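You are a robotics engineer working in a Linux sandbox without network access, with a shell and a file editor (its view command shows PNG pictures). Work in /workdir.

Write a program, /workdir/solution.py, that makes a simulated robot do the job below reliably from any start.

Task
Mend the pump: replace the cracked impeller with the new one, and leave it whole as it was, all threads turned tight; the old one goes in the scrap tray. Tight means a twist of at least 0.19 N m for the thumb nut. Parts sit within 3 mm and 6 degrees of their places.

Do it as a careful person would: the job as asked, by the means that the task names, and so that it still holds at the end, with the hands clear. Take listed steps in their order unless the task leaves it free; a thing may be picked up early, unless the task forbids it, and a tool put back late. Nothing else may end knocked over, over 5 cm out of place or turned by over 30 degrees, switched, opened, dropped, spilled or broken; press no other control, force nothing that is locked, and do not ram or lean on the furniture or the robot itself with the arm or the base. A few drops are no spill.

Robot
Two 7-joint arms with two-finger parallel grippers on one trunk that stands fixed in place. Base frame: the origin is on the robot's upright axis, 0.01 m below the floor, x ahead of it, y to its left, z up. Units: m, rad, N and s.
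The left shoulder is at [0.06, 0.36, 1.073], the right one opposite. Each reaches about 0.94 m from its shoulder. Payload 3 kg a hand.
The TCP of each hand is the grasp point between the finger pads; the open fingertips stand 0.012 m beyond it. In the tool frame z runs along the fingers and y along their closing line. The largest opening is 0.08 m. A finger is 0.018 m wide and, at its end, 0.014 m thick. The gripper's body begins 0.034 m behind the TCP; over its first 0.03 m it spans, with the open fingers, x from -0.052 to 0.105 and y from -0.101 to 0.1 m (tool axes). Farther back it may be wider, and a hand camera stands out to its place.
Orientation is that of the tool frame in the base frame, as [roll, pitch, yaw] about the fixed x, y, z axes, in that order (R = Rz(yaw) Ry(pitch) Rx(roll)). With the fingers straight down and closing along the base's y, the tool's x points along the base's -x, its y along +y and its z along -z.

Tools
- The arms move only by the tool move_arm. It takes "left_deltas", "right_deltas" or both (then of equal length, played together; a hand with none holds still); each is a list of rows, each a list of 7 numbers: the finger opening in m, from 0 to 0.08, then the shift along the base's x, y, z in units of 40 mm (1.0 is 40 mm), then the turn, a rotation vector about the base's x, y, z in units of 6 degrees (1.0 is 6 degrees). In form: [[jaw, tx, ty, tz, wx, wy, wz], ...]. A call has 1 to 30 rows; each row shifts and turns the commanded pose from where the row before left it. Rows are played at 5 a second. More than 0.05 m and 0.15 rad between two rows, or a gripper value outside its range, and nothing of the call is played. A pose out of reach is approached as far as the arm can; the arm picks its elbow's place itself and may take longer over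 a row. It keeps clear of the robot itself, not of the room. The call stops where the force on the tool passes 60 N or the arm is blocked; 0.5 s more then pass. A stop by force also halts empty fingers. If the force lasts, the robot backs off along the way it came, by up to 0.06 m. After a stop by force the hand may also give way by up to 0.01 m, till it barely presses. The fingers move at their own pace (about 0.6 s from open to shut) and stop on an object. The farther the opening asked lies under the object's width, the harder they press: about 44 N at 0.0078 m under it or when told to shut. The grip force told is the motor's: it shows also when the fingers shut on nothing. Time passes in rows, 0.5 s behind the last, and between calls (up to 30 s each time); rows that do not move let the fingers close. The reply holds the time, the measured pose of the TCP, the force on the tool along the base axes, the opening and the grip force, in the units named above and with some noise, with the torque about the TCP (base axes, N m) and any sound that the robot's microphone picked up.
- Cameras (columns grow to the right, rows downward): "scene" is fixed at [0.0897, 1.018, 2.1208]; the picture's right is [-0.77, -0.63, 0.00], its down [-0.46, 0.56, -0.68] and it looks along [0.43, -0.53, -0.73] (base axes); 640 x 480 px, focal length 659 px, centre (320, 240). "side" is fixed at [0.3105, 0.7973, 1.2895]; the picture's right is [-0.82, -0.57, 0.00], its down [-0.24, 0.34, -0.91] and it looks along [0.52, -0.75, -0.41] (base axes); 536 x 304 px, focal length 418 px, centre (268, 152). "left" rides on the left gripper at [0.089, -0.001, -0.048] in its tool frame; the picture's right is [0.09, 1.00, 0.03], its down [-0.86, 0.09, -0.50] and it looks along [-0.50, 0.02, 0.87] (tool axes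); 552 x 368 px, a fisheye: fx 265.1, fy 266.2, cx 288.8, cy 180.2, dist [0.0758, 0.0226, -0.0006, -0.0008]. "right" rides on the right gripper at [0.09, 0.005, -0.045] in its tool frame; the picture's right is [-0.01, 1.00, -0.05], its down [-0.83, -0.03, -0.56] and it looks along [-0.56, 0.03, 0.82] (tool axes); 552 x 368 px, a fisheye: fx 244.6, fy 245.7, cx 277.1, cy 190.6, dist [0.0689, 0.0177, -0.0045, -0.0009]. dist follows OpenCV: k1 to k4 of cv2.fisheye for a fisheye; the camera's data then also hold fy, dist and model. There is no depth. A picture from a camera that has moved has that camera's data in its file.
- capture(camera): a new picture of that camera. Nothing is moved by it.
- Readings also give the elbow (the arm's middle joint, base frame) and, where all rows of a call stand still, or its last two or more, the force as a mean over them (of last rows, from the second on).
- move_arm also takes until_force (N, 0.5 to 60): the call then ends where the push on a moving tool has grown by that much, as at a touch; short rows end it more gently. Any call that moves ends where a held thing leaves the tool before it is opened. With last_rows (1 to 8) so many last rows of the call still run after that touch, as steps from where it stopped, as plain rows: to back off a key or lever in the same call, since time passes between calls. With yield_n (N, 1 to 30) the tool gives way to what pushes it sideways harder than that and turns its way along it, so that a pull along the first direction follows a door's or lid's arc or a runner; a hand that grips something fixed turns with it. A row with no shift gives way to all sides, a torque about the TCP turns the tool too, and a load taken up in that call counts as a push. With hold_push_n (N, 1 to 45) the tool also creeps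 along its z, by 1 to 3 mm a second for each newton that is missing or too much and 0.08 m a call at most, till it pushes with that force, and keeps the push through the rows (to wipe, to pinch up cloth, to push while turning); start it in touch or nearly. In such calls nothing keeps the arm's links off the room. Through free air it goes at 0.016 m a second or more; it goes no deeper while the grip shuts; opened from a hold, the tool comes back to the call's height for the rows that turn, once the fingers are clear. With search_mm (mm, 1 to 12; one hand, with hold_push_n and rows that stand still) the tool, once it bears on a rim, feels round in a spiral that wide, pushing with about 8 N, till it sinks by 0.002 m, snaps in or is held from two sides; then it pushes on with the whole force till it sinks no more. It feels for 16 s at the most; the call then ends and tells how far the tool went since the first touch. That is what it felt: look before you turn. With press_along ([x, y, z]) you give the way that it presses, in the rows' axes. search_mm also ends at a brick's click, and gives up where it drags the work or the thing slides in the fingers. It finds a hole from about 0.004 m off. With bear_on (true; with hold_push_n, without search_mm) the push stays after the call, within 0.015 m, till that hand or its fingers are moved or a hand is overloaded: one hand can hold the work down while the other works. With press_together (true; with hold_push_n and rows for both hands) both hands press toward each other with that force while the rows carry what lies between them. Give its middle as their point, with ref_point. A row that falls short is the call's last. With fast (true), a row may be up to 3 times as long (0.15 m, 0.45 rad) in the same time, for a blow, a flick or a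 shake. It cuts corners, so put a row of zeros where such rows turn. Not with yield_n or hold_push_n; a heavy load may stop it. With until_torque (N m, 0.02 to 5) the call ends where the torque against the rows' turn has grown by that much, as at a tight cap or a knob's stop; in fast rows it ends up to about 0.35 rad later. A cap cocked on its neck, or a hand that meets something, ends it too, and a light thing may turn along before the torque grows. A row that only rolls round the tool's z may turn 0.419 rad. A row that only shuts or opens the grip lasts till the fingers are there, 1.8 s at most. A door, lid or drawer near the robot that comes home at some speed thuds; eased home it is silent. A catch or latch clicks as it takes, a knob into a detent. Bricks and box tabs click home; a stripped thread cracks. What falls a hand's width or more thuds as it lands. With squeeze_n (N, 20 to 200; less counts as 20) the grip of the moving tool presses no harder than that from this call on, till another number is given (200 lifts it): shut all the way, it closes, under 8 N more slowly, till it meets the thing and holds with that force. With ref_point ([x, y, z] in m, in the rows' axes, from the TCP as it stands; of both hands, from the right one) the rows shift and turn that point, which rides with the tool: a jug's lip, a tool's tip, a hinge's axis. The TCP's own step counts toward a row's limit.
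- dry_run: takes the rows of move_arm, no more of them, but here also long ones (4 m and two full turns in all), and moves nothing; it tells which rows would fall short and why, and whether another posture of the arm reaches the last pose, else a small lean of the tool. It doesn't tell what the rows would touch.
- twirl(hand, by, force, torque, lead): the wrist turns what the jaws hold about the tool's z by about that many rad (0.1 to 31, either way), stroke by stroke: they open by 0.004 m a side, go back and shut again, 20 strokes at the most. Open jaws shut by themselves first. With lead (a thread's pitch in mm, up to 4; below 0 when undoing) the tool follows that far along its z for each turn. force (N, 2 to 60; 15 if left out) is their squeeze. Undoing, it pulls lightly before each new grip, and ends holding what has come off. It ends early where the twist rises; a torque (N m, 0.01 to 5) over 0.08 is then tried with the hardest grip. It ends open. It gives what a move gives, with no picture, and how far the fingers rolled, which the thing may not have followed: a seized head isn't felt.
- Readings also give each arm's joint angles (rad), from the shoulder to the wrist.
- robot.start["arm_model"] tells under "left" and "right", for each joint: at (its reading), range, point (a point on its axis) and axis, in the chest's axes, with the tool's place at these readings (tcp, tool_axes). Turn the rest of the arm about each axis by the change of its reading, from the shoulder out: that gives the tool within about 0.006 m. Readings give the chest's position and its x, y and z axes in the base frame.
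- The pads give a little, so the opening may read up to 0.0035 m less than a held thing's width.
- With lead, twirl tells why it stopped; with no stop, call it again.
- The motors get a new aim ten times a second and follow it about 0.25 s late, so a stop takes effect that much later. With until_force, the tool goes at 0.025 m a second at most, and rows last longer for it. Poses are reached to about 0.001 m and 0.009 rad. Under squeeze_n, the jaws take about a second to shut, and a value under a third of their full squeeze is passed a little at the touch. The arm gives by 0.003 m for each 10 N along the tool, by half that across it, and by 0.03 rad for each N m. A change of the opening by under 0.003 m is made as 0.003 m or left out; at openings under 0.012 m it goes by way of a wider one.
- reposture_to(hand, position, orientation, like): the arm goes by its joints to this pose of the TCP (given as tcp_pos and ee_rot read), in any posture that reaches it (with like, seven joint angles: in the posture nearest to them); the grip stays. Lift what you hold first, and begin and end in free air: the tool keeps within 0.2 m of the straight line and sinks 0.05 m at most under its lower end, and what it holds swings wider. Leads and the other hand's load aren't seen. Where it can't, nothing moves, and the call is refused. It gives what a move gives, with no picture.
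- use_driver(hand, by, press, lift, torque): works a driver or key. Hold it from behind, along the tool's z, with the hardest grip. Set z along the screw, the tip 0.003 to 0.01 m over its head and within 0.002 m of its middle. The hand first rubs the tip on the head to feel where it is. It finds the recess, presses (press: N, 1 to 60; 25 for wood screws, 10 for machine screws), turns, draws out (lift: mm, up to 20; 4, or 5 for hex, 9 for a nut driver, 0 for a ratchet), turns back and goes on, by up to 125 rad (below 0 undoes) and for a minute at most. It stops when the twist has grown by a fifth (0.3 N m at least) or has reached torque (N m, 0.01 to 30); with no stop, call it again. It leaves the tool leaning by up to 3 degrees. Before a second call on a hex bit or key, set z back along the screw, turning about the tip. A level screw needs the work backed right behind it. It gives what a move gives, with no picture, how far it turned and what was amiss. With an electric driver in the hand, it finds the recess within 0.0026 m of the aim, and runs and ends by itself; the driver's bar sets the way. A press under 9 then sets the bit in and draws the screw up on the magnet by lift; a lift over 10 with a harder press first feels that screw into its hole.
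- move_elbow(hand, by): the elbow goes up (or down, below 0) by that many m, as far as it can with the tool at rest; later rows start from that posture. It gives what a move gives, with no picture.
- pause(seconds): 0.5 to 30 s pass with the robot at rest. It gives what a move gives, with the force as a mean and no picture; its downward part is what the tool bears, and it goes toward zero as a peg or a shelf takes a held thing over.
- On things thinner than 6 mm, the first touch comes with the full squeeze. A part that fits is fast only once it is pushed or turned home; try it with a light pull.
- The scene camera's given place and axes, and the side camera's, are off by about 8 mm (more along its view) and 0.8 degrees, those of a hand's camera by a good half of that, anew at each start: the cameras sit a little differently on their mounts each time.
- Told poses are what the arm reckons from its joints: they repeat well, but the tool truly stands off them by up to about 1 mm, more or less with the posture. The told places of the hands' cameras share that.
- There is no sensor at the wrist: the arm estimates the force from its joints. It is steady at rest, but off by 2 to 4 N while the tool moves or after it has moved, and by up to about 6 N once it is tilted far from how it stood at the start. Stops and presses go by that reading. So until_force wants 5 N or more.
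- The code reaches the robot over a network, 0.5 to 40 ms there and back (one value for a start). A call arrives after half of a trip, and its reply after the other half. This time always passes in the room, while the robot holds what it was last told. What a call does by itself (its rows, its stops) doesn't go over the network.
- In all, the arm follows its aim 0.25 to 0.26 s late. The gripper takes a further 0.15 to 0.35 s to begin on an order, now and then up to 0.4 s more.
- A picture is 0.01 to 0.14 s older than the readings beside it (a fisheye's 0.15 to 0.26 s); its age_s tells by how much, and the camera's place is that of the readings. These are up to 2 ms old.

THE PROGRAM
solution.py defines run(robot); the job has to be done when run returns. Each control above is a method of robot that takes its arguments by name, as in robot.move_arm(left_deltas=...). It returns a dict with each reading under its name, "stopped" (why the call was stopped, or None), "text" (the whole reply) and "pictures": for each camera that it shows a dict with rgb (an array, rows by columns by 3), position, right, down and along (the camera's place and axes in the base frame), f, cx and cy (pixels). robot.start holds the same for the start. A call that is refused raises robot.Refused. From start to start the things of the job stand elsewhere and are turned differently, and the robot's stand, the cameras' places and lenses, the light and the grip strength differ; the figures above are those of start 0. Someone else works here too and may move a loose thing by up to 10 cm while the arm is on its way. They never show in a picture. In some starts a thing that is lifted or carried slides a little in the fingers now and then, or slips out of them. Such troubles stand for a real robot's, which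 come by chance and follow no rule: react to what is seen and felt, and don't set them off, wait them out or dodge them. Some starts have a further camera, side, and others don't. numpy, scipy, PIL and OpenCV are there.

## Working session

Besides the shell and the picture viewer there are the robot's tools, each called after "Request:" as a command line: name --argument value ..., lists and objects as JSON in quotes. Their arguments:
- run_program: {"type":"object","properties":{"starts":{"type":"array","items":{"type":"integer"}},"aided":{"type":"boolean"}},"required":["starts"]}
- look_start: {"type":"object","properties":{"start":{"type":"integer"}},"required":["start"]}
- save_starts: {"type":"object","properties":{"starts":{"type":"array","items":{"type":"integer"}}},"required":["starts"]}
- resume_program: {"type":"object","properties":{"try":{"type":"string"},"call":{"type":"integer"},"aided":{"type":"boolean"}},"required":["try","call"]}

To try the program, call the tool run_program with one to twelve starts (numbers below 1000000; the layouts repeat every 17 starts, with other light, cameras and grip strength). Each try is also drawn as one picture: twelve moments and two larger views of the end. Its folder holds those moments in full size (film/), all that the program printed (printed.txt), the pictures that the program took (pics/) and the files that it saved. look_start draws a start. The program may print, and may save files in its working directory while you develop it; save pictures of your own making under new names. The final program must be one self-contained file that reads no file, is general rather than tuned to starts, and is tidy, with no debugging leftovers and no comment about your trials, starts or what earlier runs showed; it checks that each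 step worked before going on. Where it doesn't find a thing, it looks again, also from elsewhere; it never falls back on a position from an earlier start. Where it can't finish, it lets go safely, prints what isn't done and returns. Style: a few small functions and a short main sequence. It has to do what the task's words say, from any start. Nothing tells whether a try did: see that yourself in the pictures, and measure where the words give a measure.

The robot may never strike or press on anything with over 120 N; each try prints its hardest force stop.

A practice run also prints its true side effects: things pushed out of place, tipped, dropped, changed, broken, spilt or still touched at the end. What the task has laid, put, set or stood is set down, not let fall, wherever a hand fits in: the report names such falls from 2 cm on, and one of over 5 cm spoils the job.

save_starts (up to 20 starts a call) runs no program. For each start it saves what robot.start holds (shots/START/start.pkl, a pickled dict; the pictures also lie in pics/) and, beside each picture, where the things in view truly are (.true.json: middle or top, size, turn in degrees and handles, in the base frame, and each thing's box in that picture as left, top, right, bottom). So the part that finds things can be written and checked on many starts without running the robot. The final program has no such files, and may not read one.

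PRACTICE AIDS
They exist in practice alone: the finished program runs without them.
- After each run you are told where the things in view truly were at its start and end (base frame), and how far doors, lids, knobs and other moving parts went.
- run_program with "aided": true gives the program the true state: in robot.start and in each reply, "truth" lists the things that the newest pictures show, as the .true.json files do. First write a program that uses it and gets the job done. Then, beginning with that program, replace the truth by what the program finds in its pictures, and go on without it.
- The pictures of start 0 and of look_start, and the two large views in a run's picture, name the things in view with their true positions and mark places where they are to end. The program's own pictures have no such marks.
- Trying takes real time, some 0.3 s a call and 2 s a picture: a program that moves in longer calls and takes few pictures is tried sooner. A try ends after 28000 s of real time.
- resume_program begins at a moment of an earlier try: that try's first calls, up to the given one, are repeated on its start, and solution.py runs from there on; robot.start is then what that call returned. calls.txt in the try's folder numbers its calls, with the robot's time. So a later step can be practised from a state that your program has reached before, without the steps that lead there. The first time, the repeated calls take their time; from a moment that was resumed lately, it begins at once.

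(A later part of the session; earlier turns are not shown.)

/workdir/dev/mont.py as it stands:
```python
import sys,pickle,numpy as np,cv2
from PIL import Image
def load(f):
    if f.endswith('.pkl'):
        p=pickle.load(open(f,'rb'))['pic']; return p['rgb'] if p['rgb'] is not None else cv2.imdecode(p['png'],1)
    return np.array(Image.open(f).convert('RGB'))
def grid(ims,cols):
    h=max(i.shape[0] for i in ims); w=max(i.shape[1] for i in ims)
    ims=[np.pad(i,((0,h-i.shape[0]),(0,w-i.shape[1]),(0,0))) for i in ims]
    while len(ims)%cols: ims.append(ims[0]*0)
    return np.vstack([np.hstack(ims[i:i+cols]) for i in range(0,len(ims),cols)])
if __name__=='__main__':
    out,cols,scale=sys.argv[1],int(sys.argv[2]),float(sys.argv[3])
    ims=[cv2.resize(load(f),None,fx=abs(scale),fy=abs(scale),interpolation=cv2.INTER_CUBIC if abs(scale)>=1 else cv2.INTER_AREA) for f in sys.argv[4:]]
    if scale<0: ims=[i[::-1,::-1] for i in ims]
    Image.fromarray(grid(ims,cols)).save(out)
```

```bash
cd /workdir && cat dev/p5_handling.py dev/p6_job.py dev/tail.py dev/lib.py
```

```text
# ---------------------------------------------------------------- choosing hand poses

LEANS = np.radians([0, 20, 33, 43])
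IMPOSSIBLE = 100
HAND = np.array([*product((-0.035, 0.01, 0.052), np.linspace(-0.101, 0.101, 7), (0.034, 0.08)),
                 *product((-0.105, -0.07), (-0.04, 0, 0.04), (0.034,)),
                 *product((-0.05, 0.05), (-0.05, 0.05), (0.13, 0.2))])


def awkwardness(bench, arm, pose, part):
    """The cost of holding a loose part at this pose: by reach, wrist range and room for the hand."""
    fingers = np.array([[0, side * (part.grip_width / 2 + 0.024), -FINGERTIP] for side in (-1, 1)])
    points = placed(np.vstack([HAND, fingers]), pose)
    body = points[:len(HAND)]
    room = min(bench.gap(points, bench.pump).min(), body[:, 2].min() - bench.board[2],
               *(bench.gap(body if other is bench.tray else points, other).min() + 0.005 for other in bench.loose(part)))
    on_board = local(body, bench.board)
    overhang = max(on_board[:, 0].max() - bench.board_half[0], abs(on_board[:, 1]).max() - bench.board_half[1], 0)
    return (IMPOSSIBLE * (arm.slack(pose) < 0.006 or abs(arm.roll(pose)) > 2.6 or room < 0.004)
            + 200 * max(0.025 - arm.slack(pose), 0) + 200 * max(0.025 - room, 0) + 600 * overhang ** 2
            + 0.3 * abs(wrap(pose[5] - arm.bearing(pose))))


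def grasp(part, yaw, lean):
    """The hand's pose relative to the part. It leans about its closing line, with the camera on top."""
    return compose(pose_at((part.grip_height + 0.002 * abs(lean)) * UP, yaw), pose_at(0 * UP, 0, [0, lean]))


def easiest(bench, arm, part, poses):
    """(cost, pose) of the least awkward among these hand poses."""
    return min(((awkwardness(bench, arm, pose, part), pose) for pose in poses),
               key=lambda choice: choice[0], default=(IMPOSSIBLE, None))


def easiest_grasp(bench, arm, part, places, lean):
    yaws = YAWS if part.round else YAWS[abs(YAWS - np.pi / 2) < 1.1]
    return easiest(bench, arm, part, (compose(place, grasp(part, yaw, lean)) for place in places for yaw in yaws))


def free_places(bench, part, arms):
    """Clear places to put a part: near the pump, in easy reach of these arms, and best on the board."""
    points = grid_round(bench.board[:3] - [0.08, 0, 0], bench.board_half[0] + 0.08, bench.board_half[1], 0.01).reshape(-1, 3)
    outside, from_pump = bench.off_board(points), bench.gap(points + bench.pump.pose[2] * UP, bench.pump)
    points[:, 2] = bench.floor(points)
    cost = abs(from_pump - part.radius - 0.07) + 0.1 * (outside > 0) + 0.3 * abs(points[:, 1] - bench.pump.pose[1])
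    cost += sum(3 * np.maximum(apart(points.T, arm.shoulder) - 0.72, 0) for arm in arms)
    cost += 2 * np.maximum(outside + 0.05 + part.radius / 2, 0) * (outside < 0)
    cost[(abs(outside) < part.radius + 0.004) | (from_pump < part.radius + 0.03)] = np.inf
    for other in bench.loose(but=part):
        cost[bench.gap(points, other) < part.radius + 0.04] = np.inf
    places = []
    while len(places) < 4 and np.isfinite(cost.min()):
        places.append(pose_at(points[cost.argmin()], bench.board[5] - np.pi / 2))
        cost[apart(points.T, places[-1]) < 0.035] = np.inf
    return places


def tray_places(bench, part):
    play = np.maximum(bench.tray.shape[0].plan[2] - part.radius - 0.012, 0)
    return [compose(bench.tray.pose, pose_at([*play * corner, TRAY_FLOOR])) for corner in product((0, -1, 1), repeat=2)]


def way(bench, part, places, arms):
    """The arm and the least lean of its hand with which the part can be taken to one of the places."""
    for lean, arm in product(LEANS if places else LEANS[:1], arms):
        if all(easiest_grasp(bench, arm, part, each, lean)[0] < IMPOSSIBLE for each in ([part.pose], places) if each):
            return arm, lean
    return None


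# ---------------------------------------------------------------- picking up and setting down

def check_hold(arm):
    """See that the load is still in the fingers, and how it sits there."""
    part = arm.load
    if not arm.holds(part):
        arm.load, part.pose = None, None
        raise Trouble(f"the {part.name} slipped out")
    view = arm.look()
    expected = compose(arm.pose, arm.hold)
    found = [fit(part.shape, expected, [view], [0.002, 0.002, 0.0005, 0.01, 0.01, 0.05], (6, 4, 3, 2, 2))]
    pose, likeness = likeliest(found)
    if likeness < MAYBE:
        raise Trouble(f"the {part.name} sits badly in the fingers")
    arm.hold = compose(inverse(arm.pose), pose)


def close_on(arm, part, pose):
    """Come down round the part from just above it, and grip it."""
    arm.settle(raised(pose, arm.aim[2] - pose[2]))
    if arm.lower(pose[2], 0) > 0.003:
        raise Trouble(f"the fingers don't get round the {part.name}")
    arm.settle(pose)
    arm.grip(0)
    if not arm.holds(part):
        raise Trouble(f"the {part.name} isn't between the fingers")
    arm.hold = compose(inverse(arm.pose), part.pose)


def lift(arm, part, height):
    arm.load, part.seat = part, None
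    arm.move(raised(arm.aim, height), step=0.006)
    check_hold(arm)


def pick_up(bench, part, arm, lean):
    if not arm.mount.any():
        calibrate(bench, arm, [0.001, 0.001, 0.001, 0, 0, 0.01, 0, 0, 0])
    arm.jaw = WIDE_OPEN
    first_view = locate(bench, arm, part)
    cost, pose = easiest_grasp(bench, arm, part, [part.pose], lean)
    if cost >= IMPOSSIBLE:
        raise Trouble(f"the {part.name} is out of reach")
    chosen = compose(inverse(part.pose), pose)
    arm.jaw = part.grip_width + 0.018
    arm.travel(raised(pose, 0.035), bench.ceiling)
    if not recognised(bench, part, part.pose, [first_view, arm.look()]):
        raise Trouble(f"the {part.name} has moved")
    close_on(arm, part, compose(part.pose, chosen))
    lift(arm, part, 0.012)


def set_down(bench, arm, places):
    """Lower the load on to the easiest of the places till it is felt to stand, and let go."""
    part, chosen = arm.load, inverse(arm.hold)
    turns = YAWS if part.round else YAWS[abs(YAWS) < 0.6]
    for place in [[place] for place in places] + [places]:
        cost, pose = easiest(bench, arm, part, (compose(turned(each, yaw), chosen) for each in place for yaw in turns))
        if cost < 2:
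            break
    if cost >= IMPOSSIBLE:
        raise Trouble(f"the place for the {part.name} is out of reach")
    arm.travel(raised(pose, 0.04), bench.ceiling)
    check_hold(arm)
    if arm.lower(pose[2], 0.014) > 0.008:
        raise Trouble(f"something is in the way of the {part.name}")
    part.pose = compose(arm.pose, arm.hold)
    release(arm, part)


def release(arm, part):
    arm.load = None
    arm.grip(part.grip_width + 0.014)
    arm.move(arm.within_reach(raised(arm.aim, 0.03)), step=0.01)


def fetch(bench, part, places, arms):
    """Have one of the arms take a loose part so that it can reach one of the places; with none, from straight above.

    Where no grasp will do, the part is first brought to where both arms reach it well.
    """
    if not way(bench, part, places, arms):
        between = free_places(bench, part, bench.arms)
        relay = way(bench, part, between, bench.arms)
        if not relay:
            part.pose = None
            raise Trouble(f"the {part.name} is out of reach")
        pick_up(bench, part, *relay)
        set_down(bench, relay[0], between)
    arm, lean = way(bench, part, places, arms) or (None, 0)
    if arm is None:
        raise Trouble(f"the place for the {part.name} is out of reach")
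    pick_up(bench, part, arm, lean)
    return arm


# ---------------------------------------------------------------- threads

PITCH, THREAD_LENGTH, TIGHT = 0.001, 0.006, 0.19
SWING = 0.82  # either way; farther, the fingers would meet the cover's tube
RISE = PITCH * SWING / np.pi  # of one stroke
UNDO, DO_UP = 1, -1


def nut_yaw(bench, arm):
    """The hand's yaw at which the fingers close across the line of the studs."""
    return min((arm.unwound(turned(bench.pump.pose, half)) for half in (0, np.pi)), key=lambda p: abs(arm.roll(p)))[5]


def regrip_rows(nut, middle, way):
    """Open, swing back and shut again."""
    rows = [(nut.grip_width + 0.007, turned(middle, way * angle)) for angle in np.linspace(SWING, -SWING, 5)]
    return rows + [(0, rows[-1][1])]


def spin(arm, nut, middle, way, squeeze):
    """Three strokes that follow the thread. Returns the new pose of the hand at mid-stroke."""
    rows = []
    for _ in range(3):
        rows += regrip_rows(nut, middle, way)
        middle = raised(middle, way * RISE)
        rows += [(0, pose) for pose in np.linspace(rows[-1][1], turned(middle, way * SWING), 5)[1:]]
    if arm.play(rows, squeeze_n=squeeze) or not arm.holds(nut):
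        raise Trouble("the fingers lost the nut")
    return middle


def comes_free(arm):
    """Try a light pull; a nut that follows it is lifted off its stud."""
    aim, height = arm.aim, arm.pose[2]
    arm.move(raised(aim, 0.003), step=0.002)
    if arm.pose[2] - height > 0.0018 and not arm.move(raised(aim, 0.01), step=0.002, until_force=TOUCH + 2):
        return True
    arm.move(aim, step=0.002)
    return False


def unscrew(arm, nut):
    middle = turned(arm.aim, -SWING)
    for _ in range(16):
        middle = spin(arm, nut, middle, UNDO, HARDEST)
        if comes_free(arm):
            return
    raise Trouble("a nut doesn't come off")


def screw_tight(arm, nut, middle, travel):
    """Run the nut down lightly, then turn it in small steps till it resists with a good margin over tight."""
    idle = []
    for _ in range(int(travel / (3 * RISE))):
        middle = spin(arm, nut, middle, DO_UP, 30)
        idle.append(arm.read("wrist_torque")[2])
    best, firm = 0, 0
    for stroke in range(14):
        arm.play(regrip_rows(nut, middle, DO_UP), squeeze_n=HARDEST)
        middle, twists = raised(middle, -RISE * (stroke < 4)), []
        for pose in np.linspace(arm.aim, turned(middle, -SWING), 11)[1:]:
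            arm.play([(0, pose)])
            twists.append(arm.read("wrist_torque")[2] - np.median(idle))
            best = max(best, sum(twists[-5:]) / 5)
            if best > 1.7 * TIGHT:
                return
        firm += np.mean(twists) > TIGHT
        if firm == 3:
            return
    if best < 1.2 * TIGHT:
        raise Trouble("a nut doesn't turn tight")


# ---------------------------------------------------------------- steps

def look_at_pump(bench, seat, yaw):
    """Locate the pump anew from above a seat. Returns the view and the seat's pose."""
    arm, pump = bench.call(bench.arms[0]), bench.pump
    for _ in range(2):
        above = placed(seat, pump.pose)[:2] + 0.01 * heading(yaw())[:2]
        arm.travel(pose_at([*above, bench.ceiling + 0.01], yaw()), bench.ceiling)
        view = arm.look()
        if arm.load:
            view.blinds += [(solid, compose(arm.pose, arm.hold)) for solid in arm.load.shape]
        if recognised(bench, pump, pump.pose, [view]):
            return view, compose(pump.pose, pose_at(seat))
        locate(bench, arm, pump)
    raise Trouble("the pump can't be seen well enough")


def working_yaw(bench, part):
    if part in bench.nuts:
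        return nut_yaw(bench, bench.arms[0]) + SWING
    return bench.pump.pose[5] + np.pi / 2


def seen_seated(bench, part):
    """Tells whether a mounted part shows in its seat, and notes exactly where."""
    bench.arms[0].jaw = WIDE_OPEN
    view, seat = look_at_pump(bench, part.seat, lambda: working_yaw(bench, part))
    part.pose, likeness = fit(part.shape, seat, [view], [0.001, 0.001, 0.0003, 0, 0, 0.02], (4, 3, 2))
    return likeness > SURE and apart(part.pose, seat) < 0.002


def take_off(bench, part):
    """Take a part off the pump; it stays in the hand."""
    arm = bench.arms[0]
    if not seen_seated(bench, part):
        raise Trouble(f"the {part.name} isn't seen in its seat")
    pose = pose_at(part.pose[:3] + part.grip_height * UP, working_yaw(bench, part))
    arm.jaw = part.grip_width + 0.008
    arm.travel(raised(pose, 0.03), bench.ceiling)
    close_on(arm, part, pose)
    if part in bench.nuts:
        unscrew(arm, part)
    lift(arm, part, 0.01 if part in bench.nuts else 0.026)


def put_aside(bench, part):
    if part.seat is not None:
        take_off(bench, part)
        set_down(bench, bench.arms[0], free_places(bench, part, bench.arms[:1]))
    locate(bench, bench.arms[0], part)


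def scrap(bench, part):
    arm = bench.arms[0]
    if part.seat is not None:
        take_off(bench, part)
        if easiest_grasp(bench, arm, part, tray_places(bench, part), 0)[0] >= IMPOSSIBLE:
            set_down(bench, arm, free_places(bench, part, bench.arms))
    else:
        locate(bench, arm, part)
    if not arm.load:
        arm = fetch(bench, part, tray_places(bench, part), bench.arms)
    locate(bench, arm, bench.tray)
    set_down(bench, arm, tray_places(bench, part))


def insert(arm, part, seat, entry):
    """Put the load down in its seat, past a stud or shaft that it meets at the entry height above it."""
    pose = compose(seat, inverse(arm.hold))
    arm.settle(raised(pose, entry + 0.005))
    if arm.lower(pose[2], 0.004) > entry / 2:
        arm.play([(0, arm.aim)] * 3, hold_push_n=8, search_mm=3)
        if arm.lower(pose[2], 0.004) > entry / 2:
            arm.move(raised(arm.aim, 0.01), step=0.003)
            raise Trouble(f"the {part.name} doesn't go into its seat")


def put_on(bench, part, seat):
    """Fetch a loose part and put it in its seat; the fingers stay shut on it."""
    arm, is_nut = bench.arms[0], part in bench.nuts
    locate(bench, arm, part)
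    fetch(bench, part, [], [arm])
    view, goal = look_at_pump(bench, seat, lambda: working_yaw(bench, part) if part.round else bench.pump.pose[5] - arm.hold[5])
    check_hold(arm)
    if is_nut:
        stud = drum(0.0029, 0, STUD_HEIGHT - PLATE_HEIGHT - 0.0007).changed(bench.scale)
        goal = raised(fit([stud], goal, [view], [0.0007, 0.0007], (3, 2, 2))[0], THREAD_LENGTH)
    if part.round:
        goal[5] = compose(arm.pose, arm.hold)[5]
    insert(arm, part, goal, 0.007 if is_nut else STUD_HEIGHT)
    arm.load, part.seat = None, seat


def mount(bench, part, seat):
    arm = bench.arms[0]
    if part.seat is None:
        put_on(bench, part, seat)
        if part in bench.nuts:
            middle = arm.unwound(pose_at(compose(arm.pose, arm.hold)[:3] + part.grip_height * UP, nut_yaw(bench, arm)))
            arm.move(turned(middle, -SWING))
            screw_tight(arm, part, middle, THREAD_LENGTH)
            arm.grip(part.grip_width + 0.007)
            arm.move(raised(arm.aim, 0.03), step=0.01)
        else:
            release(arm, part)
    if not seen_seated(bench, part):
        raise Trouble(f"the {part.name} isn't seen in its seat")


def shift_pump(bench, shift):
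    """Lift the closed pump a little by its tube and move it."""
    arm, cover = bench.arms[0], bench.cover
    if np.linalg.norm(shift) < 0.003:
        return
    seen_seated(bench, cover)
    pose = pose_at(cover.pose[:3] + cover.grip_height * UP, nut_yaw(bench, arm))
    arm.jaw = cover.grip_width + 0.014
    arm.travel(raised(pose, 0.03), bench.ceiling)
    close_on(arm, cover, pose)
    arm.move(raised(arm.aim, 0.009), raised(arm.aim + pose_at(shift), 0.009), step=0.004)
    arm.move(raised(arm.aim, -0.009), step=0.002)
    bench.pump.pose = bench.pump.pose + pose_at(shift)
    release(arm, cover)


def shift_into_reach(bench):
    """How the pump has to move for the arm to work on both nuts without being stretched straight."""
    arm = bench.arms[0]
    slack = min(arm.slack(pose_at(placed(nut.seat + 0.05 * UP, bench.pump.pose))) for nut in bench.nuts)
    return heading(arm.bearing(bench.pump.pose)) * (slack - 0.03) * (slack < 0.018)


def free_hands(bench):
    """Set down what is held, open the fingers and rise clear."""
    for arm in bench.arms:
        for skip in range(3):
            if arm.load:
                try:
                    set_down(bench, arm, free_places(bench, arm.load, [arm])[skip:])
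                except Trouble as trouble:
                    print(f"Trouble: {trouble}.")
        if not arm.load:
            arm.grip(min(float(arm.read("width")) + 0.008, WIDE_OPEN))
        arm.move(arm.within_reach(raised(arm.aim, max(bench.ceiling - arm.aim[2], 0))), step=0.01)


def persist(step, bench, *arguments):
    """Do a step; after a trouble, free the hands and take it up again."""
    for tries_left in reversed(range(3)):
        try:
            return step(bench, *arguments)
        except Trouble as trouble:
            print(f"Trouble: {trouble}.")
            free_hands(bench)
            if not tries_left:
                raise


def run(robot):
    bench = Bench(robot)
    try:
        persist(take_stock, bench)
        seats = {part: part.seat for part in bench.pump_parts}
        shift = shift_into_reach(bench)
        persist(shift_pump, bench, shift)
        for part in (*bench.nuts, bench.cover):
            persist(put_aside, bench, part)
        persist(scrap, bench, bench.old)
        persist(mount, bench, bench.new, seats[bench.old])
        for part in (bench.cover, *bench.nuts):
            persist(mount, bench, part, seats[part])
        persist(shift_pump, bench, -shift)
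        bench.call(None)
        print("The pump is mended.")
    except Trouble as trouble:
        print(f"Not done: {trouble}.")


# ================================================================ DEV ONLY
import pickle as _pk, time as _tm, traceback as _tb
np.set_printoptions(precision=4, suppress=True, linewidth=200)
_S = dict(depth=0, n=0, calls=0, t=0, truth=None, log=None, bench=None)
def _log(*a):
    if _S['log'] is None: _S['log'] = open('log.txt', 'w', buffering=1)
    print('%4d %6.1f ' % (_S['calls'], _S['t']) + ' ' * _S['depth'], *a, file=_S['log'])
def _f(x):
    if isinstance(x, Part): return x.name
    if isinstance(x, Arm): return x.side
    if isinstance(x, View): return 'v%d' % x.n
    if isinstance(x, np.ndarray) and x.shape == (6,): return '[%.1f %.1f %.1f | %.1f %.1f %.1f]' % (*x[:3] * 1e3, *np.degrees(x[3:]))
    if isinstance(x, np.ndarray) and x.shape == (3,): return '[%.1f %.1f %.1f]' % tuple(x * 1e3)
    if isinstance(x, (float, np.floating)): return '%.4g' % x
    if isinstance(x, (tuple, list)): return '(' + ' '.join(_f(y) for y in x[:4]) + ')' if x and not isinstance(x[0], Solid) else ''
    if isinstance(x, (Bench, np.ndarray)) or callable(x): return ''
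    return str(x)
def _trace(owner, name, leaf=False, nargs=9):
    g = globals() if owner is None else None
    if g is not None and name not in g: return
    f = g[name] if g is not None else getattr(owner, name)
    def w(*a, **k):
        for x in a:
            if isinstance(x, Bench): _S['bench'] = x
        head = name + ' ' + ' '.join(filter(None, map(_f, a[:nargs])))
        if not leaf: _log(head)
        _S['depth'] += 1
        try: r = f(*a, **k)
        except Trouble as e:
            if not getattr(e, 'told', 0): _log('!! TROUBLE', e); e.told = 1
            raise
        finally: _S['depth'] -= 1
        if leaf: _log(head, '->', _f(r))
        return r
    if g is not None: g[name] = w
    else: setattr(owner, name, w)
for _n in 'take_stock survey calibrate feel_height locate pick_up set_down fetch take_off put_aside scrap insert put_on mount shift_pump free_hands unscrew screw_tight close_on check_hold seen_seated look_at_pump set_upright turn_over'.split(): _trace(None, _n)
for _n in 'way free_places comes_free recognised'.split(): _trace(None, _n, True)
_trace(Arm, 'lower', True)
_fit, _sight = fit, sightings
def fit(shape, pose, views, *a, **k):
    r = _fit(shape, pose, views, *a, **k)
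    if not _S.get('quiet'): _log('fit', _f(views), _f(r[0]), 'd', _f(r[0][:3] - pose[:3]), 'L %.2f' % r[1])
    return r
def sightings(bench, part, view, *a, **k):
    _S['quiet'] = 1; r = _sight(bench, part, view, *a, **k); _S['quiet'] = 0
    _log('sightings', part.name, _f(view), _f(r[:2])); return r
_look = Arm.look
def _look2(self):
    v = _look(self); _S['n'] += 1; v.n = _S['n']; b = _S['bench']
    state = b and dict(scale=b.scale, board=b.board, half=b.board_half, parts=[(p.name, p.pose, p.seat) for p in (b.pump, b.tray, *b.pump_parts)], load=self.load and self.load.name, hold=self.hold)
    pic = dict(v.picture); pic['rgb'] = None; pic['png'] = cv2.imencode('.png', v.picture['rgb'])[1]
    _pk.dump(dict(pic=pic, truth=_S['truth'], pose=v.hand, side=self.side, width=float(self.read('width')), mount=self.mount, state=state), open('v%03d.pkl' % v.n, 'wb'))
    return v
Arm.look = _look2
class _Robot:
    def __init__(self, r): self.r, self.start, self.Refused, self.seen = r, r.start, r.Refused, {}
    def capture(self, **k):
        _S['calls'] += 1; r = self.r.capture(**k); _S['truth'] = r.get('truth')
        for t in r.get('truth') or []:
            c = np.array(t.get('centre', t.get('top'))); old = self.seen.setdefault((t['name'], 'top' in t), [])
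            if not any(np.linalg.norm(c - o) < 0.0016 and abs(t.get('tilt', 0) - q) < 2 for o, q in old[-3:]) and not any(w in t['name'] for w in ('leaflet','board','shirt','basin')):
                old.append((c, t.get('tilt', 0))); _log('  TRUE', t['name'], c * 1e3, 'foot', t.get('foot_top_z', [0])[0], 'yaw', t.get('yaw'), 'tilt', t.get('tilt'))
        return r
    def move_arm(self, **k):
        _S['calls'] += 1; r = self.r.move_arm(**k); _S['t'] = r['t']; s = 'left' if 'left_deltas' in k else 'right'
        extra = [l for l in r['text'].split('\n') if l and not l.startswith(('left_', 'right_', 't:', 'chest', 'left joints', 'right joints'))]
        _log('  .', s[0], len(k[s + '_deltas']), *['%s=%s' % (a[:7], b) for a, b in k.items() if 'deltas' not in a], _f(np.array(r[s + '_tcp_pos'])), 'F', np.array(r[s + '_force']), 'Tz', r[s + '_wrist_torque'][2], 'w %.1f' % (r[s + '_width'] * 1e3), r[s + '_grip_force'], ' / '.join(extra)[:260])
        return r
_run = run
def run(robot):
    try: _run(_Robot(robot))
    except Exception as e: _log(_tb.format_exc()); print('CRASH', repr(e))
    _log('END cpu %.0f' % _tm.process_time())
import sys,pickle,glob
sys.path.insert(0,'/workdir/dev')
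for _f in sorted(glob.glob('/workdir/dev/p[0-9]_*.py')): exec(compile(open(_f).read(),_f,'exec'))
from mont import grid
from PIL import Image
np.set_printoptions(precision=4,suppress=True,linewidth=170)
def loadv(f,mount=None):
    d=pickle.load(open(f,'rb'))
    if d['pic']['rgb'] is None: d['pic']['rgb']=cv2.imdecode(d['pic']['png'],1)
    pose=d['pose'] if 'pose' in d else pose_from(d['pos'],d['R']@FINGERS_DOWN)
    v=View(d['pic'],pose,float(d.get('width',0.08)),d.get('mount',np.zeros(6)) if mount is None else mount); v.truth=d.get('truth'); v.side=d.get('side'); v.d=d
    return v
def tr(v,name): return [t if 'centre' in t else dict(t,centre=t['top'],foot_top_z=[t['top'][2]-.004,0]) for t in v.truth if t['name']==name]
def tpose(t): return pose_at([*t['centre'][:2],t['foot_top_z'][0]],np.radians(t['yaw']))
def draw(v,sets,s=3,size=None,centre=None):
    im=cv2.resize(v.picture['rgb'],None,fx=s,fy=s,interpolation=cv2.INTER_CUBIC)
    for px,col in sets:
        for p in px: cv2.circle(im,tuple(int(round(q)) for q in (p+0.5)*s-0.5),1 if s>1.5 else 0,col,-1)
    if size:
        c=((centre if centre is not None else sets[0][0].mean(0))*s).astype(int); w=int(size*s/2)
        im=np.pad(im,((w,w),(w,w),(0,0))); c=np.clip(c,0,np.array(im.shape[1::-1])-2*w); im=im[c[1]:c[1]+2*w,c[0]:c[0]+2*w]
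    return im[::-1,::-1]
def save(ims,cols,f='v/a.png'): Image.fromarray(grid(ims,cols)).save(f)
```

```bash
cd /workdir && ls runs | tail -20; ls runs/012_start1 | grep -v '^v' ; cat runs/012_start1/printed.txt; grep -n "screw_tight" runs/012_start1/log.txt runs/012_start4/log.txt; grep -c . runs/012_start1/log.txt; df -h /workdir | tail -1; du -sh runs
```

```text
010_start0
010_start1
010_start10
010_start12
010_start13
010_start16
010_start2
010_start3
010_start4
010_start5
010_start7
010_start8
011_start1
011_start2
011_start4
011_start8
012_start1
012_start2
012_start3
012_start4
calls.txt
film
film.png
log.txt
pics
printed.txt
solution.py
The pump is mended.
runs/012_start1/log.txt:447: 253  531.6   screw_tight left nut [667.8 310.7 905.6 | 0.0 0.0 -51.7] 0.006
runs/012_start1/log.txt:550: 326  681.8   screw_tight left nut [732.6 229.6 906.3 | 0.0 0.0 -51.3] 0.006
runs/012_start4/log.txt:544: 307  656.5   screw_tight left nut [736.5 144.0 887.5 | 0.0 0.0 -70.1] 0.006
runs/012_start4/log.txt:659: 392  818.0   screw_tight left nut [771.1 49.5 888.1 | 0.0 0.0 -69.5] 0.006
608
/dev/vda        252G  2.2G   79G   3% /
689M	runs
```

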